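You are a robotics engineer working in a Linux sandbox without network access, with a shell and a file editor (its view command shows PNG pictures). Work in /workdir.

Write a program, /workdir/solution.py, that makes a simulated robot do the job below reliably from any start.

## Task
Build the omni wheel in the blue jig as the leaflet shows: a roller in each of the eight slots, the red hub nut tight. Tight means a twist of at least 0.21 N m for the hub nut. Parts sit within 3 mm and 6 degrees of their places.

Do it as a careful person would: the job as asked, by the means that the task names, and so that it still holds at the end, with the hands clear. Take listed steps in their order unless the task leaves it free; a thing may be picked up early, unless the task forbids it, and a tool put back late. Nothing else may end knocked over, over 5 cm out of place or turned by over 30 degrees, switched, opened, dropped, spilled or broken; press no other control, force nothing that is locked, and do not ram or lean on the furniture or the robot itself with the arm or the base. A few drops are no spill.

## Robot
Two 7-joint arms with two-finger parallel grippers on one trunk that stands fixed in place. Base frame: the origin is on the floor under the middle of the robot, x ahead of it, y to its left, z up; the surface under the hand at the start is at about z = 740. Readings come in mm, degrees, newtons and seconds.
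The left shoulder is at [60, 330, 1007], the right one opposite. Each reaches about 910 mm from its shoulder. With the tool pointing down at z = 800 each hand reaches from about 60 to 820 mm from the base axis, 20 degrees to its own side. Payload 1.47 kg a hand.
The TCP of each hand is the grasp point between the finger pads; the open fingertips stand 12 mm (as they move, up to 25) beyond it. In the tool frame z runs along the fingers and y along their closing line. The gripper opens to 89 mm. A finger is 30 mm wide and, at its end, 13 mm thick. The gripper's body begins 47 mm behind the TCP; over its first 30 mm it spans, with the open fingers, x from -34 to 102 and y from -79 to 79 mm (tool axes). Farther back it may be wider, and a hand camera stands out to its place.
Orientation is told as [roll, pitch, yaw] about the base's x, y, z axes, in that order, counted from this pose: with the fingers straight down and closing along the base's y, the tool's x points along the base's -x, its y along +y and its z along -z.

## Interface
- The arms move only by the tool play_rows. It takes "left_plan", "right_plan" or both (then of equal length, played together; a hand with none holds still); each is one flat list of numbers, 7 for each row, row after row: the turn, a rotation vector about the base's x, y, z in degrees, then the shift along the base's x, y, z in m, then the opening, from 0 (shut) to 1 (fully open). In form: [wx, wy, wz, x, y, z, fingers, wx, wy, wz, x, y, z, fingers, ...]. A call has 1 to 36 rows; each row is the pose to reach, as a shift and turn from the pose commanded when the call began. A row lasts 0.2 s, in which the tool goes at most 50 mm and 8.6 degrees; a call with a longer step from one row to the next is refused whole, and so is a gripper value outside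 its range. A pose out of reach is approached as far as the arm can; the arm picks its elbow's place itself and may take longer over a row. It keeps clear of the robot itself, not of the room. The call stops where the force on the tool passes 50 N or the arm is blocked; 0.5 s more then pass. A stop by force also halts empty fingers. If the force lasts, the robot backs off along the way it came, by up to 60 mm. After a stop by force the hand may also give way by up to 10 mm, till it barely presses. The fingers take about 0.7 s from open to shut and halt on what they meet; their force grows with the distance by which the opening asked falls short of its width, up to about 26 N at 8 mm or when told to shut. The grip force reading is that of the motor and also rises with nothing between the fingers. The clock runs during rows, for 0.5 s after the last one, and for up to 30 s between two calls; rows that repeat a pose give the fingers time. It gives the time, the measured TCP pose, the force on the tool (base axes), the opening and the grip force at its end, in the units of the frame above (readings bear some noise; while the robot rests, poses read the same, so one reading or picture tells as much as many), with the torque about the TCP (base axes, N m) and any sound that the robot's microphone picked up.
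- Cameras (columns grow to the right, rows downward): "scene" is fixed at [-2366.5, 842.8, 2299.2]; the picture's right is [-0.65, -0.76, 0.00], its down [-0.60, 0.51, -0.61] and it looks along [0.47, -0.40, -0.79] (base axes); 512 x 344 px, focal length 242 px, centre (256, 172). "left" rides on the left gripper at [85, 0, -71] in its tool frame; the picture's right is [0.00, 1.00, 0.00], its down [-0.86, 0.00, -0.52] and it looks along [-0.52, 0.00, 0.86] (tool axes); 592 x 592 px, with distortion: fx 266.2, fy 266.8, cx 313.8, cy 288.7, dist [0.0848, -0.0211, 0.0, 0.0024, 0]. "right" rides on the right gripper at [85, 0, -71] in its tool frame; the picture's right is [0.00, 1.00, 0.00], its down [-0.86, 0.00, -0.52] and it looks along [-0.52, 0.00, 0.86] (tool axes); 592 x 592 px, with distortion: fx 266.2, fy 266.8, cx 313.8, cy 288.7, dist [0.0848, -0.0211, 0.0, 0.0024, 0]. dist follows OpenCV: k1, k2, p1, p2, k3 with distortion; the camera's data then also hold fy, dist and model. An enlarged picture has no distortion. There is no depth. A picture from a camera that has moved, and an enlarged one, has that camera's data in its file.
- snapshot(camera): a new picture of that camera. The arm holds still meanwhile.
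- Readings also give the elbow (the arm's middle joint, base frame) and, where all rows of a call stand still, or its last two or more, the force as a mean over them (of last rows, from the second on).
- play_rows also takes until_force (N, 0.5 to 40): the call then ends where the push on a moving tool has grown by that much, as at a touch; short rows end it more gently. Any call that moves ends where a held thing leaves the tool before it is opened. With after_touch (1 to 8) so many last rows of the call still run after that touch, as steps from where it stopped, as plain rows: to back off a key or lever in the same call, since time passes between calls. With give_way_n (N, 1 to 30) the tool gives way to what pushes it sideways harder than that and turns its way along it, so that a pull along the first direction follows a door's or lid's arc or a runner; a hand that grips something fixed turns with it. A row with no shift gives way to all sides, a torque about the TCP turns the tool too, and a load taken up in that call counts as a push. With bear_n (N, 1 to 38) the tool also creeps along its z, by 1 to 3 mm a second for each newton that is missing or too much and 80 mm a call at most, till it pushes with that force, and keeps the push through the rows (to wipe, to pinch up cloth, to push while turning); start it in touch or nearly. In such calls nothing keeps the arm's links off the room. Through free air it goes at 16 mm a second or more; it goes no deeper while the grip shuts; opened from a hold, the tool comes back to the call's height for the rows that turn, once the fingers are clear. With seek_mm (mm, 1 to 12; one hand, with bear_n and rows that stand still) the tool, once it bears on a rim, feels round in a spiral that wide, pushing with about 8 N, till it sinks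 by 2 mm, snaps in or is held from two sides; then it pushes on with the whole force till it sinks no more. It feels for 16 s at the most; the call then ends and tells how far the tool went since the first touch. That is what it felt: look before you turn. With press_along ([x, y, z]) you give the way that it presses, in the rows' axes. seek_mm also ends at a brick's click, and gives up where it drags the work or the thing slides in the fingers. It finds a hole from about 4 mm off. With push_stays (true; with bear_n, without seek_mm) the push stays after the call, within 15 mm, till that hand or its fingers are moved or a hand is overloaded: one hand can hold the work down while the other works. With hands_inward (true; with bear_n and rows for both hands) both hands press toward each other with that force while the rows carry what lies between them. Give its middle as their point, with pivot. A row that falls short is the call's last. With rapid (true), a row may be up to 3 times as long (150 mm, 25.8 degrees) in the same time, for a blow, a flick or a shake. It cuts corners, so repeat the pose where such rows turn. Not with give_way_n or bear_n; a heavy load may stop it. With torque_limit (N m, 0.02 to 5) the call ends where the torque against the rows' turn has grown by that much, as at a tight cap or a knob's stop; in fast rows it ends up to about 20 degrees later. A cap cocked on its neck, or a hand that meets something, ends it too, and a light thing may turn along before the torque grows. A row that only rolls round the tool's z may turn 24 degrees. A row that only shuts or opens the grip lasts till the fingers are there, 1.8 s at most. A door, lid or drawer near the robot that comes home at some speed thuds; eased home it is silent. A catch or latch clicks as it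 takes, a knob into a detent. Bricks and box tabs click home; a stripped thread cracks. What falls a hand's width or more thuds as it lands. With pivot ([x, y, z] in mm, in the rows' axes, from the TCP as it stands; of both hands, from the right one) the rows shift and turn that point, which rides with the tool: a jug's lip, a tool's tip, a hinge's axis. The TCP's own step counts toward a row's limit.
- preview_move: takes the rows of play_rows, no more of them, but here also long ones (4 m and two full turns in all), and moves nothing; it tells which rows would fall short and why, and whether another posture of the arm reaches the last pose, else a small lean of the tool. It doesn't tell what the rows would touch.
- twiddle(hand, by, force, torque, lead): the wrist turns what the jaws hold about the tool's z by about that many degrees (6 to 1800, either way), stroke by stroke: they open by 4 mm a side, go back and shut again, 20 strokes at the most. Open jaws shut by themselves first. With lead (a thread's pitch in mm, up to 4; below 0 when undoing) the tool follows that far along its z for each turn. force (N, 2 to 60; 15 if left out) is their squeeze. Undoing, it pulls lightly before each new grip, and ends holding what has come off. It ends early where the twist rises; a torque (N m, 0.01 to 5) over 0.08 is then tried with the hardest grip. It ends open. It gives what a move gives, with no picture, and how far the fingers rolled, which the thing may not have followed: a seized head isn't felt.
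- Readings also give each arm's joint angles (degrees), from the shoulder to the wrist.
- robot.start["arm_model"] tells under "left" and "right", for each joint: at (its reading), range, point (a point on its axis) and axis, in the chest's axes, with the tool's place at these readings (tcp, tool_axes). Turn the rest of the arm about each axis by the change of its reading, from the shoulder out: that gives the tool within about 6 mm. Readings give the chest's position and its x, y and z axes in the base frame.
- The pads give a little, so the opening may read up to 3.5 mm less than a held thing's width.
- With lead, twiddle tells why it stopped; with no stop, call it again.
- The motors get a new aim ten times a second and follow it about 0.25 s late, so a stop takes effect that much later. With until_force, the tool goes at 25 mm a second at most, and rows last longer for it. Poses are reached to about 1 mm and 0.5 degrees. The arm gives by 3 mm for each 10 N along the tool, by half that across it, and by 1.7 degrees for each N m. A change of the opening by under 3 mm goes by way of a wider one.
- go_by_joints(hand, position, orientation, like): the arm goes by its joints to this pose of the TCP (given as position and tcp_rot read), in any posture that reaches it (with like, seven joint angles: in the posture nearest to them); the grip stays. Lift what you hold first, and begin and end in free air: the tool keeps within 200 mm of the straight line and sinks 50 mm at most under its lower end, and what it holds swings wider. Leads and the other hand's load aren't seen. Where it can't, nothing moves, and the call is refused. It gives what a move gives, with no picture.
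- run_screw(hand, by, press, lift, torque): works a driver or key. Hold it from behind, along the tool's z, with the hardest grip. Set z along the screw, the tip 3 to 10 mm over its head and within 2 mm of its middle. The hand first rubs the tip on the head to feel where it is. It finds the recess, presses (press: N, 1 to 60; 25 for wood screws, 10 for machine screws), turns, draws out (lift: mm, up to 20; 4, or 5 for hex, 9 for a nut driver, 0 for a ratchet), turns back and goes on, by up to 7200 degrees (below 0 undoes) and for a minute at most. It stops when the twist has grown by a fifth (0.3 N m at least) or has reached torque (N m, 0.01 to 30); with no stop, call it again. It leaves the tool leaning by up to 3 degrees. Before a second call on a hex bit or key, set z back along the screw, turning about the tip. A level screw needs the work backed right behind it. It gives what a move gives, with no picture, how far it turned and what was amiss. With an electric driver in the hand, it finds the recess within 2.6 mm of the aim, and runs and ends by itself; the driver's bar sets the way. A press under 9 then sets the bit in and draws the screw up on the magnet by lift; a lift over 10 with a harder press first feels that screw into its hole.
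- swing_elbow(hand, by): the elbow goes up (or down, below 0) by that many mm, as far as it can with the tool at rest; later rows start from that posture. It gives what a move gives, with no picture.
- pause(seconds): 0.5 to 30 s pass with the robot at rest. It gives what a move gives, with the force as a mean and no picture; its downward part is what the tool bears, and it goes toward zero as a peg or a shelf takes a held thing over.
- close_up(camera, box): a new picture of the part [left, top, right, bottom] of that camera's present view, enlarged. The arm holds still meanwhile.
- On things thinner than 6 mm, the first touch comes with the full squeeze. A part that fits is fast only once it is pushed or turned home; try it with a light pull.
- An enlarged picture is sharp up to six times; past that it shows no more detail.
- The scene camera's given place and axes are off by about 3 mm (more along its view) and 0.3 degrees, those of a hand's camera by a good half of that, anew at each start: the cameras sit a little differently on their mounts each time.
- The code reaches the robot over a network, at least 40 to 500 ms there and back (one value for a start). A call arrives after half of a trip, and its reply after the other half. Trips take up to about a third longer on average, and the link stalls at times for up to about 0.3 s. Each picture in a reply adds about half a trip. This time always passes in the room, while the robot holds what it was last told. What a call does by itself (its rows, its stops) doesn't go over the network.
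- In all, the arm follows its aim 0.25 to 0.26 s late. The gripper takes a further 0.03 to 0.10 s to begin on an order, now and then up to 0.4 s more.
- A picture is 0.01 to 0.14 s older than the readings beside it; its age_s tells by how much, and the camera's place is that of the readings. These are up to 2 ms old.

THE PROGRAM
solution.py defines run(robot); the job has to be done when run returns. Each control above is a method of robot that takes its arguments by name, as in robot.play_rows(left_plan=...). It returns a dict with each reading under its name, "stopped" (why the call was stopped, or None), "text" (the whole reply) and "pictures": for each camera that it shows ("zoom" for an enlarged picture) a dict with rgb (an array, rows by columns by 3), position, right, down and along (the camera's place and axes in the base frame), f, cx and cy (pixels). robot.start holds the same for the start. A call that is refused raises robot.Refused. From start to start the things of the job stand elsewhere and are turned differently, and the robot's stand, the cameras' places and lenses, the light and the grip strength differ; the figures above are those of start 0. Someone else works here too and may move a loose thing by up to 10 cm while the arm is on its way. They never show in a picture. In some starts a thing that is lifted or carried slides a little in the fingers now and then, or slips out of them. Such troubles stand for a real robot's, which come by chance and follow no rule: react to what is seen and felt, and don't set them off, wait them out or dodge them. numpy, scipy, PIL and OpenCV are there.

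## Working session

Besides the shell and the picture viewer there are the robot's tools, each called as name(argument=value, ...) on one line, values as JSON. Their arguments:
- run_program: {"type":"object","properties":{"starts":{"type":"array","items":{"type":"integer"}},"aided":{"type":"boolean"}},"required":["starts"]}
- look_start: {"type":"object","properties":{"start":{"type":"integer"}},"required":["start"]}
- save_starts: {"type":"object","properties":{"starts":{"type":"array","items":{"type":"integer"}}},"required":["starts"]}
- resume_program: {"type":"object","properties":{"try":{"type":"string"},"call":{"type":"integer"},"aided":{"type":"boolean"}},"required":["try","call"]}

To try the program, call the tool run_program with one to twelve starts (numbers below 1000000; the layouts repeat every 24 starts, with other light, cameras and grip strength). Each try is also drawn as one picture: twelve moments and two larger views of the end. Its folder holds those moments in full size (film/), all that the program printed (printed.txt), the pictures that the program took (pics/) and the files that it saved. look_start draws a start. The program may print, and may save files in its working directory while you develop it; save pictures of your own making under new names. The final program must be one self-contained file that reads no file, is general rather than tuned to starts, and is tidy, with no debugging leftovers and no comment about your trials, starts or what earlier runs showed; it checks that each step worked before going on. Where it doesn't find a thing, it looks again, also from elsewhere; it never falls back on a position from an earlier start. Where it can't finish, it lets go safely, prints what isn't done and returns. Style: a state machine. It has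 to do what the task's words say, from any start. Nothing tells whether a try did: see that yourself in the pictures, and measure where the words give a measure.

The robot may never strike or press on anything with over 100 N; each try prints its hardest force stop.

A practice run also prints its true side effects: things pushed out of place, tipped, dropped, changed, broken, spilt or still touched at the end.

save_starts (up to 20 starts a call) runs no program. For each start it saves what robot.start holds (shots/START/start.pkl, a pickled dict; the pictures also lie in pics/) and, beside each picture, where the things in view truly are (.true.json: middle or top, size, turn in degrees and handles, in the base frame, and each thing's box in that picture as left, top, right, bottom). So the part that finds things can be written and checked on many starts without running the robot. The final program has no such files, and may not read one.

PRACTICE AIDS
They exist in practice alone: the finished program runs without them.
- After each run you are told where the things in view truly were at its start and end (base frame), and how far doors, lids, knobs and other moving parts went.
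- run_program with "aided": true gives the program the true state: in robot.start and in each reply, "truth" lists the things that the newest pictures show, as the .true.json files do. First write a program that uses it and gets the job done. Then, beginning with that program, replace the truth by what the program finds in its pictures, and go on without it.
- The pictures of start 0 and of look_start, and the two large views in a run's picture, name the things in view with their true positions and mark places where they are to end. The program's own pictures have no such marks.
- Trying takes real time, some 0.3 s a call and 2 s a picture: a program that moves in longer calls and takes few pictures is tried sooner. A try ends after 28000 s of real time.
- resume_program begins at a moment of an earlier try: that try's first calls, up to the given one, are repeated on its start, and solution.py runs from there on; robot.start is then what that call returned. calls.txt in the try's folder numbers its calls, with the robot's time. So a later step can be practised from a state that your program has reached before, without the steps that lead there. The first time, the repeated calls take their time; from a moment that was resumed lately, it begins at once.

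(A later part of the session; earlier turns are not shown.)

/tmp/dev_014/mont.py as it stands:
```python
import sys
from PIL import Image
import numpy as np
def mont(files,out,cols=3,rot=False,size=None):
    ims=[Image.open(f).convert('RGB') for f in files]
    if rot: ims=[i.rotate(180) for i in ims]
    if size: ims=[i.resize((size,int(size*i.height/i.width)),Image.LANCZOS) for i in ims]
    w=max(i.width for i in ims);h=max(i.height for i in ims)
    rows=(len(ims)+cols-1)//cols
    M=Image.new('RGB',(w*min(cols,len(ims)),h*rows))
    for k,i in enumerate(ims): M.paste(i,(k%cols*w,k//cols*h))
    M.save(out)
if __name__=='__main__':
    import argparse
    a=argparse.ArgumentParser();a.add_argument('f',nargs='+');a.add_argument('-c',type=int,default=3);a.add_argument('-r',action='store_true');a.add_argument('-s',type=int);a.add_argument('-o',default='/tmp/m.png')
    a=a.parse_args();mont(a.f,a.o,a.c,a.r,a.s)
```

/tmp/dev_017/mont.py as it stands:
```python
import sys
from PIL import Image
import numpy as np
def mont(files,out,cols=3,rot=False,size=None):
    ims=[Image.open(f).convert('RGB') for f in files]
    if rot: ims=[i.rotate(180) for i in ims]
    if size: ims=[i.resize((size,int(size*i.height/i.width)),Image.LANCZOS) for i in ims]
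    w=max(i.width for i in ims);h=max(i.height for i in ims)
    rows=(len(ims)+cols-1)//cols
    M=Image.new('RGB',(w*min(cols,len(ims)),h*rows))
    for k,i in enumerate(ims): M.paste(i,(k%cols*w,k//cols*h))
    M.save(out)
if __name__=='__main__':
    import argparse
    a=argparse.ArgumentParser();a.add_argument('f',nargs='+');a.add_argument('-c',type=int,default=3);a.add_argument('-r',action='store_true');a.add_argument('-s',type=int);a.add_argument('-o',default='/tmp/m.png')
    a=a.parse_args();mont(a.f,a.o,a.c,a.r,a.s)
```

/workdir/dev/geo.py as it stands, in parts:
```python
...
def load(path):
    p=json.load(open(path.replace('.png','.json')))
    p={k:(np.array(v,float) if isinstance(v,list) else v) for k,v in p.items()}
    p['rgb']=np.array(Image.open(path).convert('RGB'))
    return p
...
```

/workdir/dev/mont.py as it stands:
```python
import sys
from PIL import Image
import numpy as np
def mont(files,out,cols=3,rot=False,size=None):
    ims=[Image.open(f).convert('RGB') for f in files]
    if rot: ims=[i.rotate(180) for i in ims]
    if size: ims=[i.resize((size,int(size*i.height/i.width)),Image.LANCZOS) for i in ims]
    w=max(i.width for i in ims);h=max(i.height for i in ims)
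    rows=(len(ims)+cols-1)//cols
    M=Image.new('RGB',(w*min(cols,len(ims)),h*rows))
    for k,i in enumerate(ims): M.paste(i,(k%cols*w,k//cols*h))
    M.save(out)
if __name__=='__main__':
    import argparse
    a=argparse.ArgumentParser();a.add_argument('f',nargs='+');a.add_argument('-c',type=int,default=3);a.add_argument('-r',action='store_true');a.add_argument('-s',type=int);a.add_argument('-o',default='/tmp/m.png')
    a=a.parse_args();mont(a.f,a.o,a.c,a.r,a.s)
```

run_program(starts=[24,25,26,27,28,29,30,31,32,33,34,35])

```text
start 24: the program ran to its end; ended at 757 s after 284 calls; force stops 0; side effects: none; picture: runs/023_start24/film.png
truly, at the start (base frame, mm): lower spoke plate middle [581.0, -3.0, 766.0], turned -58.0 degrees; upper spoke plate middle [581.0, 156.0, 748.0], turned 59.0 degrees; wheel roller middle [538.0, -123.0, 761.0], turned 7.0 degrees; wheel roller middle [544.0, -167.0, 761.0], turned 7.0 degrees; wheel roller middle [549.0, -210.0, 761.0], turned 7.0 degrees; wheel roller middle [555.0, -254.0, 761.0], turned 7.0 degrees; wheel roller middle [666.0, -126.0, 761.0], turned 13.0 degrees; wheel roller middle [676.0, -169.0, 761.0], turned 13.0 degrees; wheel roller middle [686.0, -212.0, 761.0], turned 13.0 degrees; wheel roller middle [696.0, -255.0, 761.0], turned 13.0 degrees; hub nut middle [717.0, 331.0, 746.0], turned -79.0 degrees; roller rack middle [546.0, -189.0, 751.0], turned -83.0 degrees; roller rack middle [681.0, -191.0, 751.0], turned -77.0 degrees
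truly, at the end (base frame, mm): lower spoke plate middle [680.0, 50.0, 789.0], turned -92.0 degrees; upper spoke plate middle [680.0, 50.0, 794.0], turned 43.0 degrees; wheel roller middle [679.0, 8.0, 783.0], turned -2.0 degrees; wheel roller middle [650.0, 21.0, 783.0], turned -47.0 degrees; wheel roller middle [711.0, 78.0, 783.0], turned -47.0 degrees; wheel roller middle [638.0, 51.0, 783.0], turned 88.0 degrees; wheel roller middle [651.0, 80.0, 783.0], turned 43.0 degrees; wheel roller middle [682.0, 92.0, 783.0], turned -2.0 degrees; wheel roller middle [722.0, 49.0, 783.0], turned 88.0 degrees; hub nut middle [680.0, 50.0, 808.0], turned -118.0 degrees
The wheel is built and its nut is tight.

start 25: the program ran to its end; ended at 929 s after 299 calls; force stops 0; side effects: none; picture: runs/023_start25/film.png
truly, at the start (base frame, mm): lower spoke plate middle [592.0, 6.0, 766.0], turned -51.0 degrees; upper spoke plate middle [632.0, 226.0, 748.0], turned 103.0 degrees; wheel roller middle [586.0, -275.0, 761.0], turned -17.0 degrees; wheel roller middle [573.0, -317.0, 761.0], turned -17.0 degrees; wheel roller middle [560.0, -359.0, 761.0], turned -17.0 degrees; wheel roller middle [547.0, -401.0, 761.0], turned -17.0 degrees; wheel roller middle [709.0, -280.0, 761.0], turned -11.0 degrees; wheel roller middle [700.0, -323.0, 761.0], turned -11.0 degrees; wheel roller middle [692.0, -366.0, 761.0], turned -11.0 degrees; wheel roller middle [683.0, -410.0, 761.0], turned -11.0 degrees; hub nut middle [740.0, 43.0, 746.0], turned 1.0 degrees; roller rack middle [566.0, -339.0, 751.0], turned -107.0 degrees; roller rack middle [696.0, -345.0, 751.0], turned -101.0 degrees; leaflet middle [877.0, -119.0, 873.0], turned -89.0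 degrees
truly, at the end (base frame, mm): lower spoke plate middle [680.0, -100.0, 789.0], turned -92.0 degrees; upper spoke plate middle [680.0, -100.0, 794.0], turned 88.0 degrees; wheel roller middle [681.0, -58.0, 783.0], turned -2.0 degrees; wheel roller middle [651.0, -70.0, 783.0], turned 43.0 degrees; wheel roller middle [679.0, -142.0, 783.0], turned -1.0 degrees; wheel roller middle [650.0, -129.0, 783.0], turned -47.0 degrees; wheel roller middle [709.0, -130.0, 783.0], turned 44.0 degrees; wheel roller middle [638.0, -99.0, 783.0], turned -92.0 degrees; hub nut middle [680.0, -100.0, 808.0], turned 123.0 degrees; roller rack middle [567.0, -339.0, 751.0], turned -108.0 degrees
The wheel is built and its nut is tight.

start 26: the program ran to its end; ended at 981 s after 360 calls; force stops 0; side effects: none; picture: runs/023_start26/film.png
truly, at the start (base frame, mm): lower spoke plate middle [569.0, 221.0, 766.0], turned 165.0 degrees; upper spoke plate middle [551.0, 35.0, 748.0], turned -123.0 degrees; wheel roller middle [570.0, -146.0, 761.0], turned 9.0 degrees; wheel roller middle [577.0, -189.0, 761.0], turned 9.0 degrees; wheel roller middle [584.0, -232.0, 761.0], turned 9.0 degrees; wheel roller middle [592.0, -276.0, 761.0], turned 9.0 degrees; wheel roller middle [713.0, -113.0, 761.0], turned 14.0 degrees; wheel roller middle [723.0, -156.0, 761.0], turned 14.0 degrees; wheel roller middle [734.0, -198.0, 761.0], turned 14.0 degrees; wheel roller middle [745.0, -241.0, 761.0], turned 14.0 degrees; hub nut middle [742.0, 308.0, 746.0], turned 101.0 degrees; roller rack middle [581.0, -211.0, 751.0], turned -81.0 degrees; roller rack middle [729.0, -177.0, 751.0], turned -76.0 degrees
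truly, at the end (base frame, mm): lower spoke plate middle [680.0, 0.0, 789.0], turned 178.0 degrees; upper spoke plate middle [680.0, 0.0, 794.0], turned -137.0 degrees; wheel roller middle [651.0, 30.0, 783.0], turned 43.0 degrees; wheel roller middle [650.0, -29.0, 783.0], turned -46.0 degrees; wheel roller middle [681.0, 42.0, 783.0], turned -2.0 degrees; wheel roller middle [711.0, 28.0, 783.0], turned -47.0 degrees; wheel roller middle [679.0, -42.0, 783.0], turned -1.0 degrees; wheel roller middle [638.0, 1.0, 783.0], turned 88.0 degrees; hub nut middle [680.0, 0.0, 808.0], turned 57.0 degrees; ball dish middle [770.0, 920.0, 749.0], turned -90.0 degrees
SET_LOWER: the left arm did not get through: stopped in row 11 (left hand): the held thing left the tool; the commanded pose is now the measured one
SET_ROLLER: the right arm did not get through: stopped in row 4 (right hand): the held thing left the tool; the commanded pose is now the measured one
The wheel is built and its nut is tight.

start 27: the program ran to its end; ended at 849 s after 297 calls; force stops 0; side effects: none; picture: runs/023_start27/film.png
truly, at the start (base frame, mm): lower spoke plate middle [638.0, -67.0, 766.0], turned 85.0 degrees; upper spoke plate middle [802.0, -72.0, 748.0], turned -116.0 degrees; wheel roller middle [606.0, -271.0, 761.0], turned -16.0 degrees; wheel roller middle [594.0, -314.0, 761.0], turned -16.0 degrees; wheel roller middle [582.0, -356.0, 761.0], turned -16.0 degrees; wheel roller middle [569.0, -398.0, 761.0], turned -16.0 degrees; wheel roller middle [747.0, -355.0, 761.0], turned 3.0 degrees; wheel roller middle [749.0, -399.0, 761.0], turned 3.0 degrees; wheel roller middle [751.0, -443.0, 761.0], turned 3.0 degrees; wheel roller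 middle [753.0, -487.0, 761.0], turned 3.0 degrees; roller rack middle [588.0, -335.0, 751.0], turned -106.0 degrees
truly, at the end (base frame, mm): lower spoke plate middle [680.0, -150.0, 789.0], turned 88.0 degrees; upper spoke plate middle [680.0, -150.0, 794.0], turned -93.0 degrees; wheel roller middle [678.0, -192.0, 783.0], turned -2.0 degrees; wheel roller middle [681.0, -108.0, 783.0], turned -2.0 degrees; wheel roller middle [649.0, -179.0, 783.0], turned -47.0 degrees; wheel roller middle [651.0, -120.0, 783.0], turned 43.0 degrees; wheel roller middle [709.0, -181.0, 783.0], turned 43.0 degrees; wheel roller middle [638.0, -149.0, 783.0], turned -93.0 degrees; hub nut middle [680.0, -150.0, 808.0], turned -32.0 degrees; ball dish middle [770.0, 770.0, 749.0], turned -90.0 degrees; roller rack middle [587.0, -335.0, 751.0], turned -107.0 degrees; roller rack middle [750.0, -421.0, 751.0], turned -88.0 degrees
The wheel is built and its nut is tight.

start 28: the program ran to its end; ended at 632 s after 256 calls; force stops 0; side effects: none; picture: runs/023_start28/film.png
truly, at the start (base frame, mm): lower spoke plate middle [552.0, -59.0, 766.0], turned 93.0 degrees; upper spoke plate middle [617.0, 130.0, 748.0], turned 41.0 degrees; wheel roller middle [651.0, -170.0, 761.0], turned 0.0 degrees; wheel roller middle [651.0, -214.0, 761.0], turned 0.0 degrees; wheel roller middle [650.0, -258.0, 761.0], turned 0.0 degrees; wheel roller middle [650.0, -302.0, 761.0], turned 0.0 degrees; wheel roller middle [744.0, -98.0, 761.0], turned -4.0 degrees; wheel roller middle [741.0, -142.0, 761.0], turned -4.0 degrees; wheel roller middle [738.0, -186.0, 761.0], turned -4.0 degrees; wheel roller middle [735.0, -230.0, 761.0], turned -4.0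 degrees; hub nut middle [706.0, 431.0, 746.0], turned -114.0 degrees
truly, at the end (base frame, mm): lower spoke plate middle [680.0, 0.0, 789.0], turned 88.0 degrees; upper spoke plate middle [680.0, 0.0, 794.0], turned 44.0 degrees; wheel roller middle [651.0, 30.0, 783.0], turned 43.0 degrees; wheel roller middle [638.0, 1.0, 783.0], turned -91.0 degrees; wheel roller middle [711.0, 28.0, 783.0], turned -47.0 degrees; wheel roller middle [681.0, 41.0, 783.0], turned -2.0 degrees; wheel roller middle [679.0, -42.0, 783.0], turned -2.0 degrees; wheel roller middle [650.0, -29.0, 783.0], turned -47.0 degrees; wheel roller middle [709.0, -30.0, 783.0], turned 43.0 degrees; hub nut middle [680.0, 0.0, 808.0], turned -158.0 degrees; ball dish middle [770.0, 920.0, 749.0], turned -90.0 degrees
The wheel is built and its nut is tight.

start 29: the program ran to its end; ended at 728 s after 290 calls; force stops 0; side effects: none; picture: runs/023_start29/film.png
truly, at the start (base frame, mm): lower spoke plate middle [579.0, 19.0, 766.0], turned 142.0 degrees; upper spoke plate middle [618.0, 206.0, 748.0], turned 14.0 degrees; wheel roller middle [533.0, -133.0, 761.0], turned -2.0 degrees; wheel roller middle [532.0, -177.0, 761.0], turned -2.0 degrees; wheel roller middle [531.0, -221.0, 761.0], turned -2.0 degrees; wheel roller middle [529.0, -265.0, 761.0], turned -2.0 degrees; wheel roller middle [721.0, -238.0, 761.0], turned -29.0 degrees; wheel roller middle [700.0, -277.0, 761.0], turned -29.0 degrees; wheel roller middle [679.0, -316.0, 761.0], turned -29.0 degrees; wheel roller middle [658.0, -354.0, 761.0], turned -29.0 degrees; hub nut middle [613.0, 327.0, 746.0], turned 61.0 degrees; roller rack middle [531.0, -200.0, 751.0], turned -92.0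 degrees
truly, at the end (base frame, mm): lower spoke plate middle [680.0, -50.0, 789.0], turned 178.0 degrees; upper spoke plate middle [680.0, -50.0, 794.0], turned -2.0 degrees; wheel roller middle [679.0, -92.0, 783.0], turned -1.0 degrees; wheel roller middle [682.0, -9.0, 783.0], turned -2.0 degrees; wheel roller middle [651.0, -20.0, 783.0], turned 43.0 degrees; wheel roller middle [709.0, -81.0, 783.0], turned 43.0 degrees; wheel roller middle [650.0, -79.0, 783.0], turned -46.0 degrees; wheel roller middle [638.0, -50.0, 783.0], turned -92.0 degrees; hub nut middle [680.0, -50.0, 808.0], turned 24.0 degrees; ball dish middle [770.0, 870.0, 749.0], turned -90.0 degrees
The wheel is built and its nut is tight.

start 30: the program ran to its end; ended at 1772 s after 634 calls; force stops 0; side effects: none; picture: runs/023_start30/film.png
truly, at the start (base frame, mm): lower spoke plate middle [604.0, -56.0, 766.0], turned 177.0 degrees; upper spoke plate middle [651.0, 181.0, 748.0], turned -162.0 degrees; wheel roller middle [642.0, -243.0, 761.0], turned -4.0 degrees; wheel roller middle [639.0, -287.0, 761.0], turned -4.0 degrees; wheel roller middle [636.0, -330.0, 761.0], turned -4.0 degrees; wheel roller middle [633.0, -374.0, 761.0], turned -4.0 degrees; wheel roller middle [727.0, -149.0, 761.0], turned 24.0 degrees; wheel roller middle [745.0, -189.0, 761.0], turned 24.0 degrees; wheel roller middle [763.0, -229.0, 761.0], turned 24.0 degrees; wheel roller middle [781.0, -269.0, 761.0], turned 24.0 degrees; hub nut middle [804.0, 24.0, 746.0], turned 49.0 degrees; roller rack middle [638.0, -309.0, 751.0], turned -94.0 degrees
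truly, at the end (base frame, mm): lower spoke plate middle [680.0, -50.0, 789.0], turned 178.0 degrees; upper spoke plate middle [680.0, -50.0, 794.0], turned 178.0 degrees; wheel roller middle [682.0, -9.0, 783.0], turned -1.0 degrees; wheel roller middle [650.0, -79.0, 783.0], turned -45.0 degrees; wheel roller middle [638.0, -49.0, 783.0], turned 88.0 degrees; wheel roller middle [652.0, -20.0, 783.0], turned 44.0 degrees; wheel roller middle [709.0, -80.0, 783.0], turned 44.0 degrees; wheel roller middle [679.0, -92.0, 783.0], turned -2.0 degrees; hub nut middle [680.0, -50.0, 808.0], turned 28.0 degrees; ball dish middle [770.0, 870.0, 749.0], turned -90.0 degrees
The roller is not found.
The wheel is built and its nut is tight.

start 31: the program ran to its end; ended at 797 s after 276 calls; force stops 0; side effects: none; picture: runs/023_start31/film.png
truly, at the start (base frame, mm): lower spoke plate middle [590.0, -54.0, 766.0], turned -44.0 degrees; upper spoke plate middle [593.0, 113.0, 748.0], turned -143.0 degrees; wheel roller middle [551.0, -260.0, 761.0], turned 4.0 degrees; wheel roller middle [554.0, -304.0, 761.0], turned 4.0 degrees; wheel roller middle [558.0, -348.0, 761.0], turned 4.0 degrees; wheel roller middle [561.0, -392.0, 761.0], turned 4.0 degrees; wheel roller middle [801.0, -192.0, 761.0], turned -24.0 degrees; wheel roller middle [783.0, -233.0, 761.0], turned -24.0 degrees; wheel roller middle [765.0, -273.0, 761.0], turned -24.0 degrees; wheel roller middle [748.0, -313.0, 761.0], turned -24.0 degrees; hub nut middle [722.0, 192.0, 746.0], turned -75.0 degrees; roller rack middle [556.0, -326.0, 751.0], turned -86.0 degrees; roller rack middle [774.0, -253.0, 751.0], turned -114.0 degrees
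truly, at the end (base frame, mm): lower spoke plate middle [680.0, -100.0, 789.0], turned -2.0 degrees; upper spoke plate middle [680.0, -100.0, 794.0], turned -137.0 degrees; wheel roller middle [682.0, -58.0, 783.0], turned -2.0 degrees; wheel roller middle [678.0, -142.0, 783.0], turned -2.0 degrees; wheel roller middle [652.0, -69.0, 783.0], turned 43.0 degrees; wheel roller middle [708.0, -131.0, 783.0], turned 43.0 degrees; wheel roller middle [638.0, -99.0, 783.0], turned -92.0 degrees; wheel roller middle [649.0, -129.0, 783.0], turned -47.0 degrees; wheel roller middle [710.0, -71.0, 783.0], turned -47.0 degrees; hub nut middle [680.0, -100.0, 808.0], turned -114.0 degrees; roller rack middle [555.0, -326.0, 751.0], turned -85.0 degrees
The wheel is built and its nut is tight.

start 32: the program ran to its end; ended at 812 s after 312 calls; force stops 0; side effects: none; picture: runs/023_start32/film.png
truly, at the start (base frame, mm): lower spoke plate middle [594.0, 0.0, 766.0], turned -48.0 degrees; upper spoke plate middle [580.0, 192.0, 748.0], turned 3.0 degrees; wheel roller middle [645.0, -211.0, 761.0], turned -23.0 degrees; wheel roller middle [627.0, -251.0, 761.0], turned -23.0 degrees; wheel roller middle [610.0, -292.0, 761.0], turned -23.0 degrees; wheel roller middle [593.0, -332.0, 761.0], turned -23.0 degrees; wheel roller middle [754.0, -200.0, 761.0], turned 7.0 degrees; wheel roller middle [759.0, -244.0, 761.0], turned 7.0 degrees; wheel roller middle [764.0, -288.0, 761.0], turned 7.0 degrees; wheel roller middle [769.0, -332.0, 761.0], turned 7.0 degrees; hub nut middle [835.0, 277.0, 746.0], turned 65.0 degrees; roller rack middle [619.0, -272.0, 751.0], turned -113.0 degrees
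truly, at the end (base frame, mm): lower spoke plate middle [680.0, -50.0, 789.0], turned -92.0 degrees; upper spoke plate middle [680.0, -50.0, 794.0], turned -2.0 degrees; wheel roller middle [649.0, -79.0, 783.0], turned -46.0 degrees; wheel roller middle [651.0, -20.0, 783.0], turned 43.0 degrees; wheel roller middle [682.0, -9.0, 783.0], turned -2.0 degrees; wheel roller middle [678.0, -92.0, 783.0], turned -2.0 degrees; wheel roller middle [709.0, -81.0, 783.0], turned 43.0 degrees; wheel roller middle [638.0, -49.0, 783.0], turned 88.0 degrees; hub nut middle [680.0, -50.0, 808.0], turned 30.0 degrees; ball dish middle [770.0, 870.0, 749.0], turned -90.0 degrees
The wheel is built and its nut is tight.

start 33: the program ran to its end; ended at 719 s after 288 calls; force stops 0; side effects: none; picture: runs/023_start33/film.png
truly, at the start (base frame, mm): lower spoke plate middle [764.0, 253.0, 766.0], turned 4.0 degrees; upper spoke plate middle [560.0, 98.0, 748.0], turned -49.0 degrees; wheel roller middle [583.0, -134.0, 761.0], turned 16.0 degrees; wheel roller middle [595.0, -176.0, 761.0], turned 16.0 degrees; wheel roller middle [607.0, -219.0, 761.0], turned 16.0 degrees; wheel roller middle [619.0, -261.0, 761.0], turned 16.0 degrees; wheel roller middle [797.0, -86.0, 761.0], turned -30.0 degrees; wheel roller middle [775.0, -124.0, 761.0], turned -30.0 degrees; wheel roller middle [753.0, -162.0, 761.0], turned -30.0 degrees; wheel roller middle [731.0, -201.0, 761.0], turned -30.0 degrees; hub nut middle [706.0, 151.0, 746.0], turned -154.0 degrees; roller rack middle [601.0, -198.0, 751.0], turned -74.0 degrees; orange ball middle [693.0, 402.0, 765.0], turned 179.0 degrees; ball dish middle [693.0, 402.0, 749.0], turned -86.0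 degrees
truly, at the end (base frame, mm): lower spoke plate middle [680.0, 50.0, 789.0], turned -2.0 degrees; upper spoke plate middle [680.0, 50.0, 794.0], turned -47.0 degrees; wheel roller middle [679.0, 8.0, 783.0], turned -2.0 degrees; wheel roller middle [638.0, 52.0, 783.0], turned 88.0 degrees; wheel roller middle [682.0, 92.0, 783.0], turned -2.0 degrees; wheel roller middle [709.0, 20.0, 783.0], turned -137.0 degrees; wheel roller middle [711.0, 78.0, 783.0], turned -47.0 degrees; wheel roller middle [649.0, 22.0, 783.0], turned -47.0 degrees; wheel roller middle [651.0, 81.0, 783.0], turned 43.0 degrees; hub nut middle [680.0, 50.0, 808.0], turned -149.0 degrees; orange ball middle [693.0, 402.0, 765.0], turned 179.0 degrees; ball dish middle [693.0, 402.0, 749.0], turned -86.0 degrees
The wheel is built and its nut is tight.

start 34: the program ran to its end; ended at 762 s after 320 calls; force stops 0; side effects: none; picture: runs/023_start34/film.png
truly, at the start (base frame, mm): lower spoke plate middle [562.0, -58.0, 766.0], turned 156.0 degrees; upper spoke plate middle [716.0, -6.0, 748.0], turned 72.0 degrees; wheel roller middle [638.0, -289.0, 761.0], turned -26.0 degrees; wheel roller middle [620.0, -329.0, 761.0], turned -26.0 degrees; wheel roller middle [601.0, -369.0, 761.0], turned -26.0 degrees; wheel roller middle [582.0, -408.0, 761.0], turned -26.0 degrees; wheel roller middle [797.0, -339.0, 761.0], turned -28.0 degrees; wheel roller middle [776.0, -378.0, 761.0], turned -28.0 degrees; wheel roller middle [755.0, -416.0, 761.0], turned -28.0 degrees; wheel roller middle [734.0, -455.0, 761.0], turned -28.0 degrees; hub nut middle [738.0, 123.0, 746.0], turned -120.0 degrees; roller rack middle [610.0, -349.0, 751.0],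 turned -116.0 degrees; roller rack middle [765.0, -397.0, 751.0], turned -118.0 degrees
truly, at the end (base frame, mm): lower spoke plate middle [680.0, -150.0, 789.0], turned 178.0 degrees; upper spoke plate middle [680.0, -150.0, 794.0], turned 88.0 degrees; wheel roller middle [649.0, -179.0, 783.0], turned -47.0 degrees; wheel roller middle [681.0, -109.0, 783.0], turned -2.0 degrees; wheel roller middle [678.0, -192.0, 783.0], turned -2.0 degrees; wheel roller middle [651.0, -120.0, 783.0], turned 43.0 degrees; wheel roller middle [709.0, -181.0, 783.0], turned 43.0 degrees; wheel roller middle [638.0, -150.0, 783.0], turned -92.0 degrees; hub nut middle [680.0, -150.0, 808.0], turned -153.0 degrees; ball dish middle [770.0, 770.0, 749.0], turned -90.0 degrees; roller rack middle [610.0, -349.0, 751.0], turned -115.0 degrees
TAKE_UPPER: the fingers did not close on the upper plate
The wheel is built and its nut is tight.

start 35: the program ran to its end; ended at 629 s after 256 calls; force stops 0; side effects: none; picture: runs/023_start35/film.png
truly, at the start (base frame, mm): lower spoke plate middle [591.0, 125.0, 766.0], turned -125.0 degrees; upper spoke plate middle [777.0, 9.0, 748.0], turned -18.0 degrees; wheel roller middle [553.0, -208.0, 761.0], turned 1.0 degrees; wheel roller middle [554.0, -252.0, 761.0], turned 1.0 degrees; wheel roller middle [554.0, -296.0, 761.0], turned 1.0 degrees; wheel roller middle [555.0, -340.0, 761.0], turned 1.0 degrees; wheel roller middle [704.0, -251.0, 761.0], turned -18.0 degrees; wheel roller middle [691.0, -293.0, 761.0], turned -18.0 degrees; wheel roller middle [677.0, -335.0, 761.0], turned -18.0 degrees; wheel roller middle [664.0, -377.0, 761.0], turned -18.0 degrees; hub nut middle [570.0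, -127.0, 746.0], turned -173.0 degrees; roller rack middle [554.0, -274.0, 751.0], turned -89.0 degrees; roller rack middle [684.0, -314.0, 751.0], turned -108.0 degrees
truly, at the end (base frame, mm): lower spoke plate middle [680.0, -150.0, 789.0], turned 178.0 degrees; upper spoke plate middle [680.0, -151.0, 794.0], turned -2.0 degrees; wheel roller middle [678.0, -192.0, 783.0], turned -2.0 degrees; wheel roller middle [708.0, -181.0, 783.0], turned 43.0 degrees; wheel roller middle [651.0, -120.0, 783.0], turned 43.0 degrees; wheel roller middle [711.0, -122.0, 783.0], turned -47.0 degrees; wheel roller middle [649.0, -179.0, 783.0], turned -46.0 degrees; wheel roller middle [722.0, -152.0, 783.0], turned 88.0 degrees; wheel roller middle [638.0, -149.0, 783.0], turned -92.0 degrees; hub nut middle [680.0, -150.0, 808.0], turned 159.0 degrees; ball dish middle [770.0, 770.0, 749.0], turned -90.0 degrees
The wheel is built and its nut is tight.
```

```bash
cd /workdir; grep -nE "^(STATE (SURVEY|SEARCH|TIDY|RECOVER|INSPECT)|TROUBLE|scan|make_out|leaflet|tidy|put down)" runs/023_start30/log.txt | cut -c1-200 | head -70
```

```text
1:STATE SURVEY 0
2:leaflet [888.56  -3.   740.     0.     0.    10.5 ]
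3:scan left jig [677.58 -49.9 ] [678.7  -50.47 738.28  -0.     0.    -0.07] [1.0]
4:scan left rack [653.07 -12.87] [651.91 -13.06 737.62  -0.    -0.   179.94] [0.15]
5:scan left rack [713.38 -69.16] [714.1  -79.86 742.76  -0.    -0.   -90.31] [0.22]
6:scan left rack [ 721.42 -149.57] [ 731.84 -164.07  738.94    0.     -0.    -65.91] [0.52]
7:scan left upper plate [641.34 181.36] [649.76 181.89 739.75   0.     0.    17.49] [0.9]
8:scan left lower plate [604.22 -54.99] [601.9  -54.48 740.24   0.     0.    41.98] [0.88, 0.24]
9:scan left hub nut [803.57  23.82] [804.08  23.51 737.41   0.     0.    19.39] [0.81]
10:scan right rack [ 634.98 -308.8 ] [ 637.62 -307.26  739.24    0.      0.    -94.01] [0.7]
55:STATE SEARCH 60
64:make_out roller [660. 182.] []
69:make_out roller [704. -68.] [(array([708.41, -66.4 , 791.63,   3.74,  -1.26,  38.96]), 0.39), (array([697.36, -77.75, 788.62,  -1.21,   5.16,  49.73]), 0.33), (array([ 697.36,  -77.75,  788.62,    
74:make_out roller [664. -46.] []
79:make_out roller [ 792. -284.] [(array([ 777.87, -267.85,  748.21,    5.42,   -7.84,  107.3 ]), 0.5)]
84:make_out roller [608. 142.] []
88:make_out roller [679.93 -50.3 ] []
97:make_out roller [698. -50.] []
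102:make_out roller [646. 176.] []
107:make_out roller [654. 140.] []
112:make_out roller [616. 158.] []
121:make_out roller [662. 218.] [(array([ 655.14,  187.87,  771.57,   90.69,   -1.31, -172.44]), 0.36)]
126:make_out roller [614. 206.] []
131:make_out roller [682. 188.] []
141:make_out roller [ 788. -268.] []
146:make_out roller [ 710. -124.] []
151:make_out roller [ 632. -124.] []
156:make_out roller [ 658. -112.] []
161:make_out roller [ 682. -128.] []
170:make_out roller [628. 164.] []
175:make_out roller [852. 122.] [(array([877.17, 103.99, 745.95,  13.88,   6.29, 101.7 ]), 0.4), (array([876.63, 103.92, 749.45,  13.58,   6.73, 100.32]), 0.38), (array([875.3 , 105.96, 757.3 ,  -2.24
184:make_out roller [680. -88.] []
189:make_out roller [640. -68.] [(array([630.3 , -61.6 , 763.53,  10.37,  -2.11,  89.64]), 0.51), (array([630.31, -61.6 , 763.57, -10.35,   2.15, -90.38]), 0.53)]
198:make_out roller [674. 158.] []
203:make_out roller [634. -36.] [(array([629.69, -60.44, 763.41,  -7.79,  -8.4 , -88.82]), 0.49)]
208:make_out roller [616. 186.] []
217:make_out roller [666. -14.] []
227:make_out roller [712. -76.] [(array([696.92, -77.65, 789.1 ,  11.09,   3.8 ,  52.76]), 0.39), (array([ 696.91,  -77.65,  789.05,  -10.45,   -4.16, -127.08]), 0.38), (array([ 696.91,  -77.65,  789.
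232:make_out roller [632. 210.] [(array([650.28, 188.47, 766.2 ,  40.18,   1.52,   6.  ]), 0.41), (array([649.9 , 188.72, 767.77,  39.92,   1.66,   9.42]), 0.42), (array([651.9 , 188.42, 770.03,  44.8
241:make_out roller [708. -38.] []
242:STATE SURVEY 359
245:leaflet [893.36  -7.   740.     0.     0.    11.  ]
246:scan left upper plate [645.2  179.37] [651.53 180.69 740.69  -0.    -0.    17.63] [0.92]
247:scan left hub nut [807.23  22.65] [806.66  22.58 738.76   0.     0.    19.4 ] [0.86]
248:scan right rack [ 753.59 -210.29] [ 756.11 -208.05  740.55    0.     -0.    -65.41] [0.62]
249:scan right rack [ 636.99 -308.8 ] [ 639.74 -308.73  739.56    0.     -0.    -93.84] [0.67]
250:STATE INSPECT 369
446:STATE INSPECT 524
482:STATE TIDY 549
483:tidy hub nut [806.66  22.58 740.     0.     0.    19.4 ] ('left', array([804.91,  23.35, 770.08,   0.  ,  27.  , 156.03]))
496:put down [635.65  60.15 741.01   0.12  -0.08  14.03]
503:scan left hub nut [635.31  60.38] [635.69  60.3  740.18   0.     0.    14.3 ] [0.88]
```

```bash
cd /workdir; grep -n -B14 -A8 "TROUBLE" runs/023_start34/log.txt | cut -c1-250; grep -n "pick upper" runs/023_start34/log.txt
```

```text
237-seated 3 [-0.37  0.14 -0.27] [ 2.12  0.   -0.11] 0.95 0.74
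238-seated 4 [-0.34  0.75 -0.28] [ 0.82 -0.    0.15] 0.89 0.82
239-seated 5 [ 0.28 -0.46 -0.26] [ 1.75 -0.    0.74] 1.0 0.62
240-seated 6 [-0.01  0.54 -0.2 ] [-0.67  0.   -0.22] 0.89 0.63
241-seated 7 [-0.32  0.57  0.04] [-1.05  0.   -0.56] 0.89 0.69
242-STATE TAKE_UPPER 197
243-fetch upper plate ('right', array([ 719.25,   -6.06,  774.48,   -0.  ,    6.  , -150.  ]))
244-  #198 373.1 l [ 422.8  612.6 1020.     0.2    0.1  217.9] err [-0.6 -0.8  0.  -0.2 -0.1 -0. ] F [ 0.  -0.1 -0.4] T [0.01, 0.01, 0.0] w 88.7 J [-116, -13, 71, 111, 13, 73]  
245-  #200 376.0 l [ 501.2  674.7 1000.     0.     0.   218. ] err [-1.6 -1.5  1.   0.   0.  -0. ] F [0.2 0.8 0.8] T [0.0, 0.02, -0.02] w 88.7 J [-87, 28, 63, 89, -26, 77]  
246-  #201 380.4 r [ 719.3   -6.1  816.5   -0.     6.  -150. ] err [ 1.   1.4  0.8  0.1 -0.1  0.1] F [-0.2  0.2  0. ] T [0.01, 0.02, 0.0] w 47.9 J [10, 70, 44, 42, -43, 72]  
247-pick upper plate [715.51  -8.22 740.     0.     0.    27.22] [716.25  -6.48 740.08   0.     0.    27.08] 0.89
248-  #203 382.9 r [ 720.    -4.3  790.6   -0.     6.  -150. ] err [ 0.3 -0.6 -0.5  0.1 -0.1  0.1] F [ 0.2 -0.8 -0.7] T [0.0, 0.01, 0.0] w 47.9 J [9, 71, 43, 44, -43, 69]  
249-  #204 384.5 r [ 720.    -4.3  774.6   -0.     6.  -150. ] err [-0.5 -1.2 -0.1  0.1 -0.1  0.2] F [0.3 0.4 0. ] T [-0.02, -0.03, 0.01] w 47.9 J [9, 72, 42, 45, -43, 67] {'until_force': 5.0} 
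250-  #205 386.1 r [ 719.8   -4.8  774.5    0.     6.  -149.9] err [-0.3 -0.8  0.1  0.1 -0.1  0.1] F [ 0.2 -0.3 -0.6] T [0.01, -0.05, 0.01] w 0.0 J [9, 72, 42, 45, -43, 67]  
251:TROUBLE the fingers did not close on the upper plate
252-STATE RECOVER 205
253-  #207 390.1 r [ 719.5   -5.6  858.7    0.1    5.9 -149.9] err [0.8 2.2 0.2 0.  0.  0. ] F [-0.2  0.5  0.8] T [-0.01, 0.02, -0.01] w 0.0 J [12, 68, 42, 37, -40, 77]  
254-STATE SURVEY 207
255-  #209 400.0 r [ 540. -170. 1080.    0.  -10.  -10.] err [-0.4 -1.3 -0.7  0.1  0.4 -0.3] F [-0.7  0.9 -0.6] T [-0.01, 0.03, 0.0] w 88.9 J [-58, 38, 105, 99, -45, 86]  
256-leaflet [894.5 -86.  740.    0.    0.  -11.5]
257-scan left upper plate [768.3   54.36] [781.77  50.04 739.94   0.    -0.    33.62] [0.23, 0.78]
258-scan left hub nut [739.65 123.14] [739.2  123.01 738.51  -0.     0.     0.22] [0.9]
259-STATE INSPECT 213
247:pick upper plate [715.51  -8.22 740.     0.     0.    27.22] [716.25  -6.48 740.08   0.     0.    27.08] 0.89
279:pick upper plate [781.77  50.04 740.     0.    -0.    33.62] [781.34  50.21 739.96   0.    -0.    33.81] 0.8
```

```bash
cd /workdir; ls runs/023_start30/k00{05,06,07,08,09,10,11,12,13}*; python dev/mont.py runs/023_start30/pics/003_left.png runs/023_start30/k0008_scan.jpg -c 2 -s 700; for s in 24 25 26 27 28 29 30 31 32 33 34 35; do echo -n "$s:$(grep -c go_by_joints runs/023_start$s/calls.txt) "; done; echo; grep -E "^  #.* l \[" runs/023_start34/log.txt | cut -c1-200 | sed -n 1,24p
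```

```text
runs/023_start30/k0005_scan.jpg
runs/023_start30/k0006_scan.jpg
runs/023_start30/k0007_scan.jpg
runs/023_start30/k0008_scan.jpg
runs/023_start30/k0009_scan.jpg
runs/023_start30/k0010_scan.jpg
runs/023_start30/k0011_scan.jpg
runs/023_start30/k0012_scan.jpg
24:38 25:35 26:43 27:31 28:23 29:31 30:121 31:26 32:36 33:38 34:36 35:23 
  #16 31.8 l [ 496.7  185.6 1020.    -0.1   -9.9   10.2] err [-0.1 -0.   0.5  0.1 -0.2 -0.2] F [-0.1  0.  -0.2] T [0.0, -0.01, 0.0] w 88.7 J [17, -10, 2, 121, -5, 60]  
  #18 39.2 l [603.1  26.7 956.5  -6.4 -10.4  78. ] err [-1.4 -0.4 -0.3  0.3  0.4  0.2] F [-0.2 -0.7  1.1] T [0.0, -0.01, -0.03] w 88.7 J [-111, -38, 129, 80, 18, 69]  
  #19 43.1 l [ 709.2 -132.   892.6  -12.6  -20.6   -5.6] err [ 2.5  0.1 -1.5 -0.  -0.4 -0.1] F [ 0.   0.1 -0.2] T [-0.02, 0.01, 0.01] w 88.7 J [-135, -60, 159, 48, 23, 50]  
  #21 47.9 l [ 661.3 -135.   854.7  -13.9    7.9   81.1] err [-1.5  0.4  1.5  0.1 -0.  -0.2] F [0.  0.4 0.6] T [-0.02, 0.02, -0.02] w 88.7 J [-124, -60, 143, 54, 36, 57]  
  #23 53.4 l [ 596.3 -161.9  865.    13.9    7.9  203.1] err [ 0.4 -0.1  0.4 -0.  -0.   0.3] F [-0.3 -0.3 -0.2] T [0.02, -0.01, -0.05] w 88.7 J [-106, -59, 126, 68, 51, 58]  
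  #25 58.0 l [ 663.4 -141.1  856.2    8.2  -13.8  291.1] err [-0.3  0.9  1.2 -0.1  0.2 -0. ] F [-0.5  0.2  0.6] T [0.0, -0.01, -0.03] w 88.7 J [-118, -71, 119, 48, 61, 67]  
  #27 62.0 l [ 422.7   47.1 1020.     8.1  -13.7  291.1] err [ 0.6 -0.8  0.1 -0.   0.1 -0.1] F [-0.2 -0.5  0.2] T [0.02, 0.0, 0.03] w 88.7 J [-39, -40, 62, 125, 44, 65]  
  #29 70.9 l [ 501.2  674.7 1000.     0.     0.   218. ] err [-0.8  0.4  2.3 -0.1 -0.3  0. ] F [0.3 0.  0.1] T [0.01, -0.06, 0.02] w 88.7 J [-163, -41, 100, 87, 40, 85]  
  #41 97.4 l [ 422.   613.6 1020.    -0.1   -0.3  218. ] err [ 1.  -1.6 -2.1  0.1  0.3 -0.1] F [-0.8  0.4 -0.4] T [-0.03, -0.05, 0.0] w 88.7 J [-132, -36, 75, 110, 35, 82]  
  #43 100.7 l [ 501.2  674.7 1000.     0.     0.   218. ] err [-0.5 -1.1 -2.4  0.1  0.1  0. ] F [ 0.6  0.6 -0.8] T [0.0, 0.03, 0.0] w 88.7 J [-87, 28, 63, 90, -26, 77]  
  #61 134.4 l [ 422.6  612.8 1020.     0.1    0.1  218. ] err [-0.9 -0.  -0.4  0.   0.   0. ] F [ 0.8  0.1 -0.5] T [-0.01, 0.03, -0.01] w 88.7 J [-114, -12, 70, 112, 12, 72]  
  #63 137.2 l [ 501.2  674.7 1000.     0.     0.   218.1] err [0.1 0.2 0.5 0.1 0.  0. ] F [0.9 0.6 0.1] T [0.01, -0.04, -0.02] w 88.7 J [-86, 28, 62, 89, -25, 77]  
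  #77 161.2 l [ 422.3  613.2 1020.     0.1    0.   218.1] err [ 0.8  0.8 -0.5 -0.2 -0.2 -0.1] F [0.7 1.1 1. ] T [-0.02, 0.0, 0.02] w 88.7 J [-115, -12, 72, 111, 11, 72]  
  #79 164.1 l [ 501.2  674.7 1000.     0.     0.   218. ] err [-0.1  0.7 -0.1  0.1  0.1  0.2] F [-0.4  1.   0.9] T [0.02, 0.0, 0.02] w 88.7 J [-86, 29, 62, 89, -26, 77]  
  #93 187.4 l [ 422.1  613.4 1020.     0.1    0.1  218.2] err [ 1.6 -1.2  1.4  0.   0.   0. ] F [ 0.7  0.2 -0.2] T [0.01, -0.01, -0.03] w 88.7 J [-117, -13, 72, 111, 14, 73]  
  #95 190.3 l [ 501.2  674.7 1000.     0.     0.   218.1] err [ 1.2  0.2 -0.5  0.   0.1 -0.1] F [ 0.1  0.4 -0.1] T [0.03, 0.02, 0.01] w 88.7 J [-86, 29, 62, 89, -26, 77]  
  #109 214.7 l [ 422.6  612.8 1020.     0.     0.1  218. ] err [-0.4  0.6  1.4 -0.2 -0.3 -0. ] F [-0.8  0.5  0. ] T [-0.04, 0.0, -0.04] w 88.7 J [-116, -12, 72, 111, 12, 73]  
  #111 217.6 l [ 501.2  674.7 1000.     0.     0.   218.1] err [-1.   0.3 -1.3  0.2  0.1 -0.2] F [-0.1  0.6  0.5] T [-0.01, -0.05, 0.03] w 88.7 J [-86, 28, 62, 89, -25, 77]  
  #125 243.1 l [ 422.   613.6 1020.     0.2    0.1  217.9] err [ 1.1 -0.9  0.9  0.   0.  -0. ] F [ 0.1 -0.2  0.8] T [0.01, 0.01, -0.01] w 88.7 J [-115, -13, 71, 111, 13, 72]  
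  #127 246.0 l [ 501.2  674.7 1000.     0.     0.   217.8] err [-0.9 -2.1 -1.5 -0.1 -0.3  0.1] F [0.3 0.8 0.4] T [0.01, 0.03, 0.04] w 88.7 J [-86, 29, 63, 89, -26, 77]  
  #145 277.3 l [ 422.8  612.5 1020.    -0.1   -0.2  217.9] err [-0.9 -0.9 -0.4 -0.  -0.1  0. ] F [-0.5  1.   0.3] T [0.03, 0.02, 0.01] w 88.7 J [-114, -12, 71, 111, 12, 72]  
  #147 280.2 l [ 501.2  674.7 1000.     0.     0.   218. ] err [ 0.8 -0.3 -1.1  0.1  0.1 -0.1] F [0.6 0.9 0.3] T [-0.01, 0.0, -0.01] w 88.7 J [-86, 28, 62, 89, -25, 77]  
  #161 305.1 l [ 422.7  612.7 1020.     0.1    0.1  217.9] err [-1.1  2.1  1.   0.   0.1 -0. ] F [0.4 0.2 0.2] T [0.0, -0.02, 0.03] w 88.7 J [-116, -13, 71, 111, 13, 72]  
  #163 307.9 l [ 501.2  674.7 1000.     0.     0.   217.9] err [ 0.5  0.7  1.   0.  -0.1  0.1] F [-0.3 -0.2 -0.1] T [0.02, -0.02, -0.04] w 88.7 J [-85, 28, 61, 89, -25, 77]  ls: cannot access 'runs/023_start30/k0013*': No such file or directory
```

View /tmp/m.png

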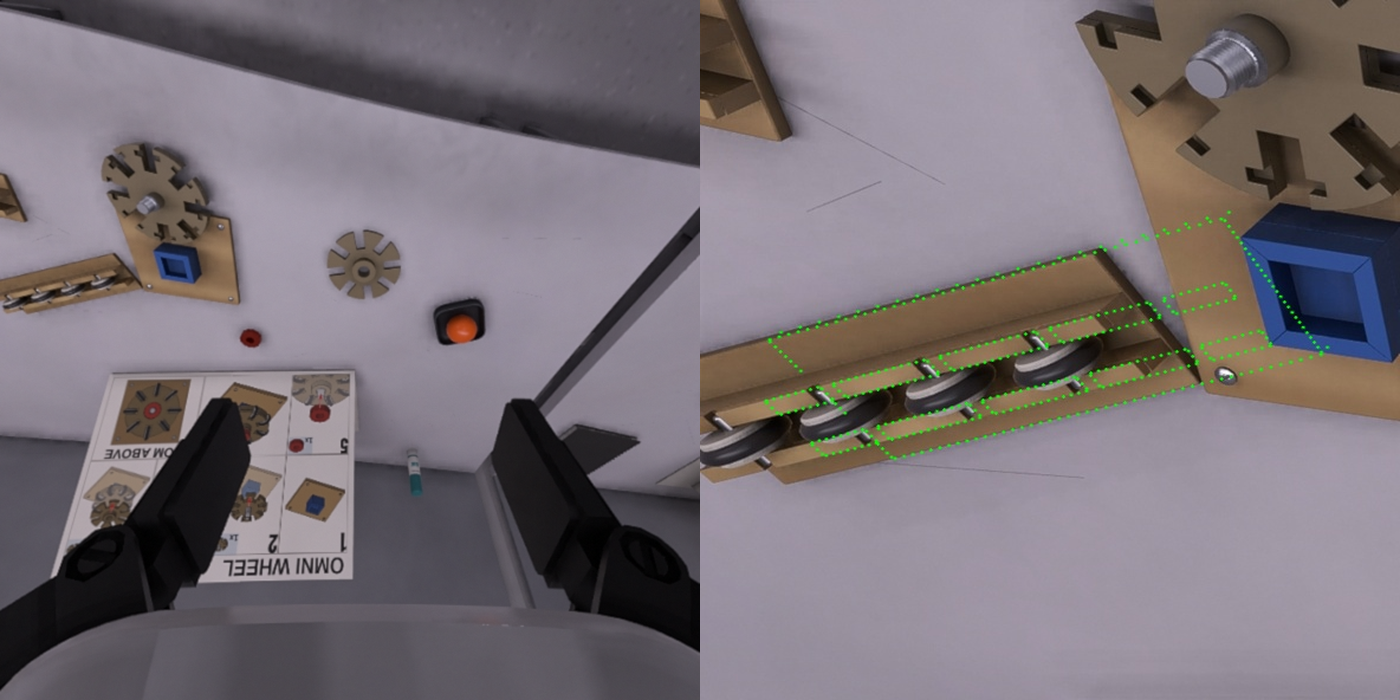

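```bash
cd /workdir; grep -n -A22 "def park" /tmp/dev_017/p4_hand.py; python - <<'EOF'
import pickle,glob
s=pickle.load(open(sorted(glob.glob('shots/*/start.pkl'))[0],'rb'))
for h in ('left','right'): print(h, s['arm_model'][h]['range'], s['arm_model'][h]['axis'][:3], s['arm_model'][h]['at'])
EOF
python - <<'EOF'
import glob,re,numpy as np
for runs in ('017','022','023'):
  for h in 'lr':
    J=[]
    for f in glob.glob(f'/workdir/runs/{runs}_*/log.txt'):
        for l in open(f):
            m=re.match(r'  #\d+ [\d.]+ '+h+r' .* J \[(.*?)\]',l)
            if m: J.append([int(x) for x in m.group(1).split(',')])
    J=np.array(J); print(runs,h,len(J),'min',J.min(0),'max',J.max(0),'J2<-20: %.2f'%np.mean(J[:,1]<-20))
EOF
```

```text
229:    def park(self):
230-        place = pose(*(self.shoulder + 560 * heading(38.0 * self.side))[:2], 1000.0)
231-        place[5] = self.bearing(place) + self.side * np.clip(self.twist(self.pose), 90, 270)
232-        if apart(self.pose, place) > 20:
233-            self.travel(place)
234-        self.settle()
235-
236-    def settled(self):
237-        """Whether the arm is in its usual posture, with the upper arm forward and the elbow up."""
238-        swing, lean, roll = self.reply[self.name + "_joint angles"][:3]
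239-        return -40 < swing < 95 and lean > 3 and abs(roll) < 65
240-
241-    def settle(self):
242-        if not self.settled():
243-            self.take_posture(self.aim)
244-
245-    # ---- gripping
246-
247-    def holds(self):
248-        return self.load is not None and -5.5 < self.width - self.load.width < 2.5
249-
250-    def take(self, load, grasp, height):
251-        """Goes down to a grasp pose, slowly from a height, and shuts the fingers on a part."""
left [[-175.0, 175.0], [-116.0, 118.0], [-175.0, 175.0], [-3.0, 181.0], [-175.0, 175.0], [-95.0, 178.0], [-175.0, 175.0]] [[0.0, 0.0, -1.0], [0.6374, 0.7705, 0.0], [0.1843, -0.1525, -0.971]] [39.6, -13.84, -13.92, 121.3, -3.47, 72.18, -152.89]
right [[-175.0, 175.0], [-116.0, 118.0], [-175.0, 175.0], [-3.0, 181.0], [-175.0, 175.0], [-95.0, 178.0], [-175.0, 175.0]] [[0.0, 0.0, 1.0], [0.8229, 0.5682, 0.0], [0.3692, -0.5348, 0.7601]] [-55.38, 40.53, 82.91, 93.03, -40.52, 83.08, -148.79]
017 l 173 min [-21  -2 -67  40 -13   8] max [ 60  71  14 116  46  83] J2<-20: 0.00
017 r 793 min [ -31   -2 -113   38  -19   20] max [ 80  96  28 124 103 114] J2<-20: 0.00
022 l 424 min [-165  -76   -8   38  -65   22] max [ 29  68 158 130  65  95] J2<-20: 0.46
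022 r 828 min [-165  -80   -9   34  -59   37] max [ 31  72 154 128  67  97] J2<-20: 0.45
023 l 827 min [-165  -92  -21   39  -58   22] max [ 35  72 159 135  91 117] J2<-20: 0.36
023 r 1703 min [-166  -93  -20   31 -100   17] max [ 30  76 154 134  95 123] J2<-20: 0.33
```

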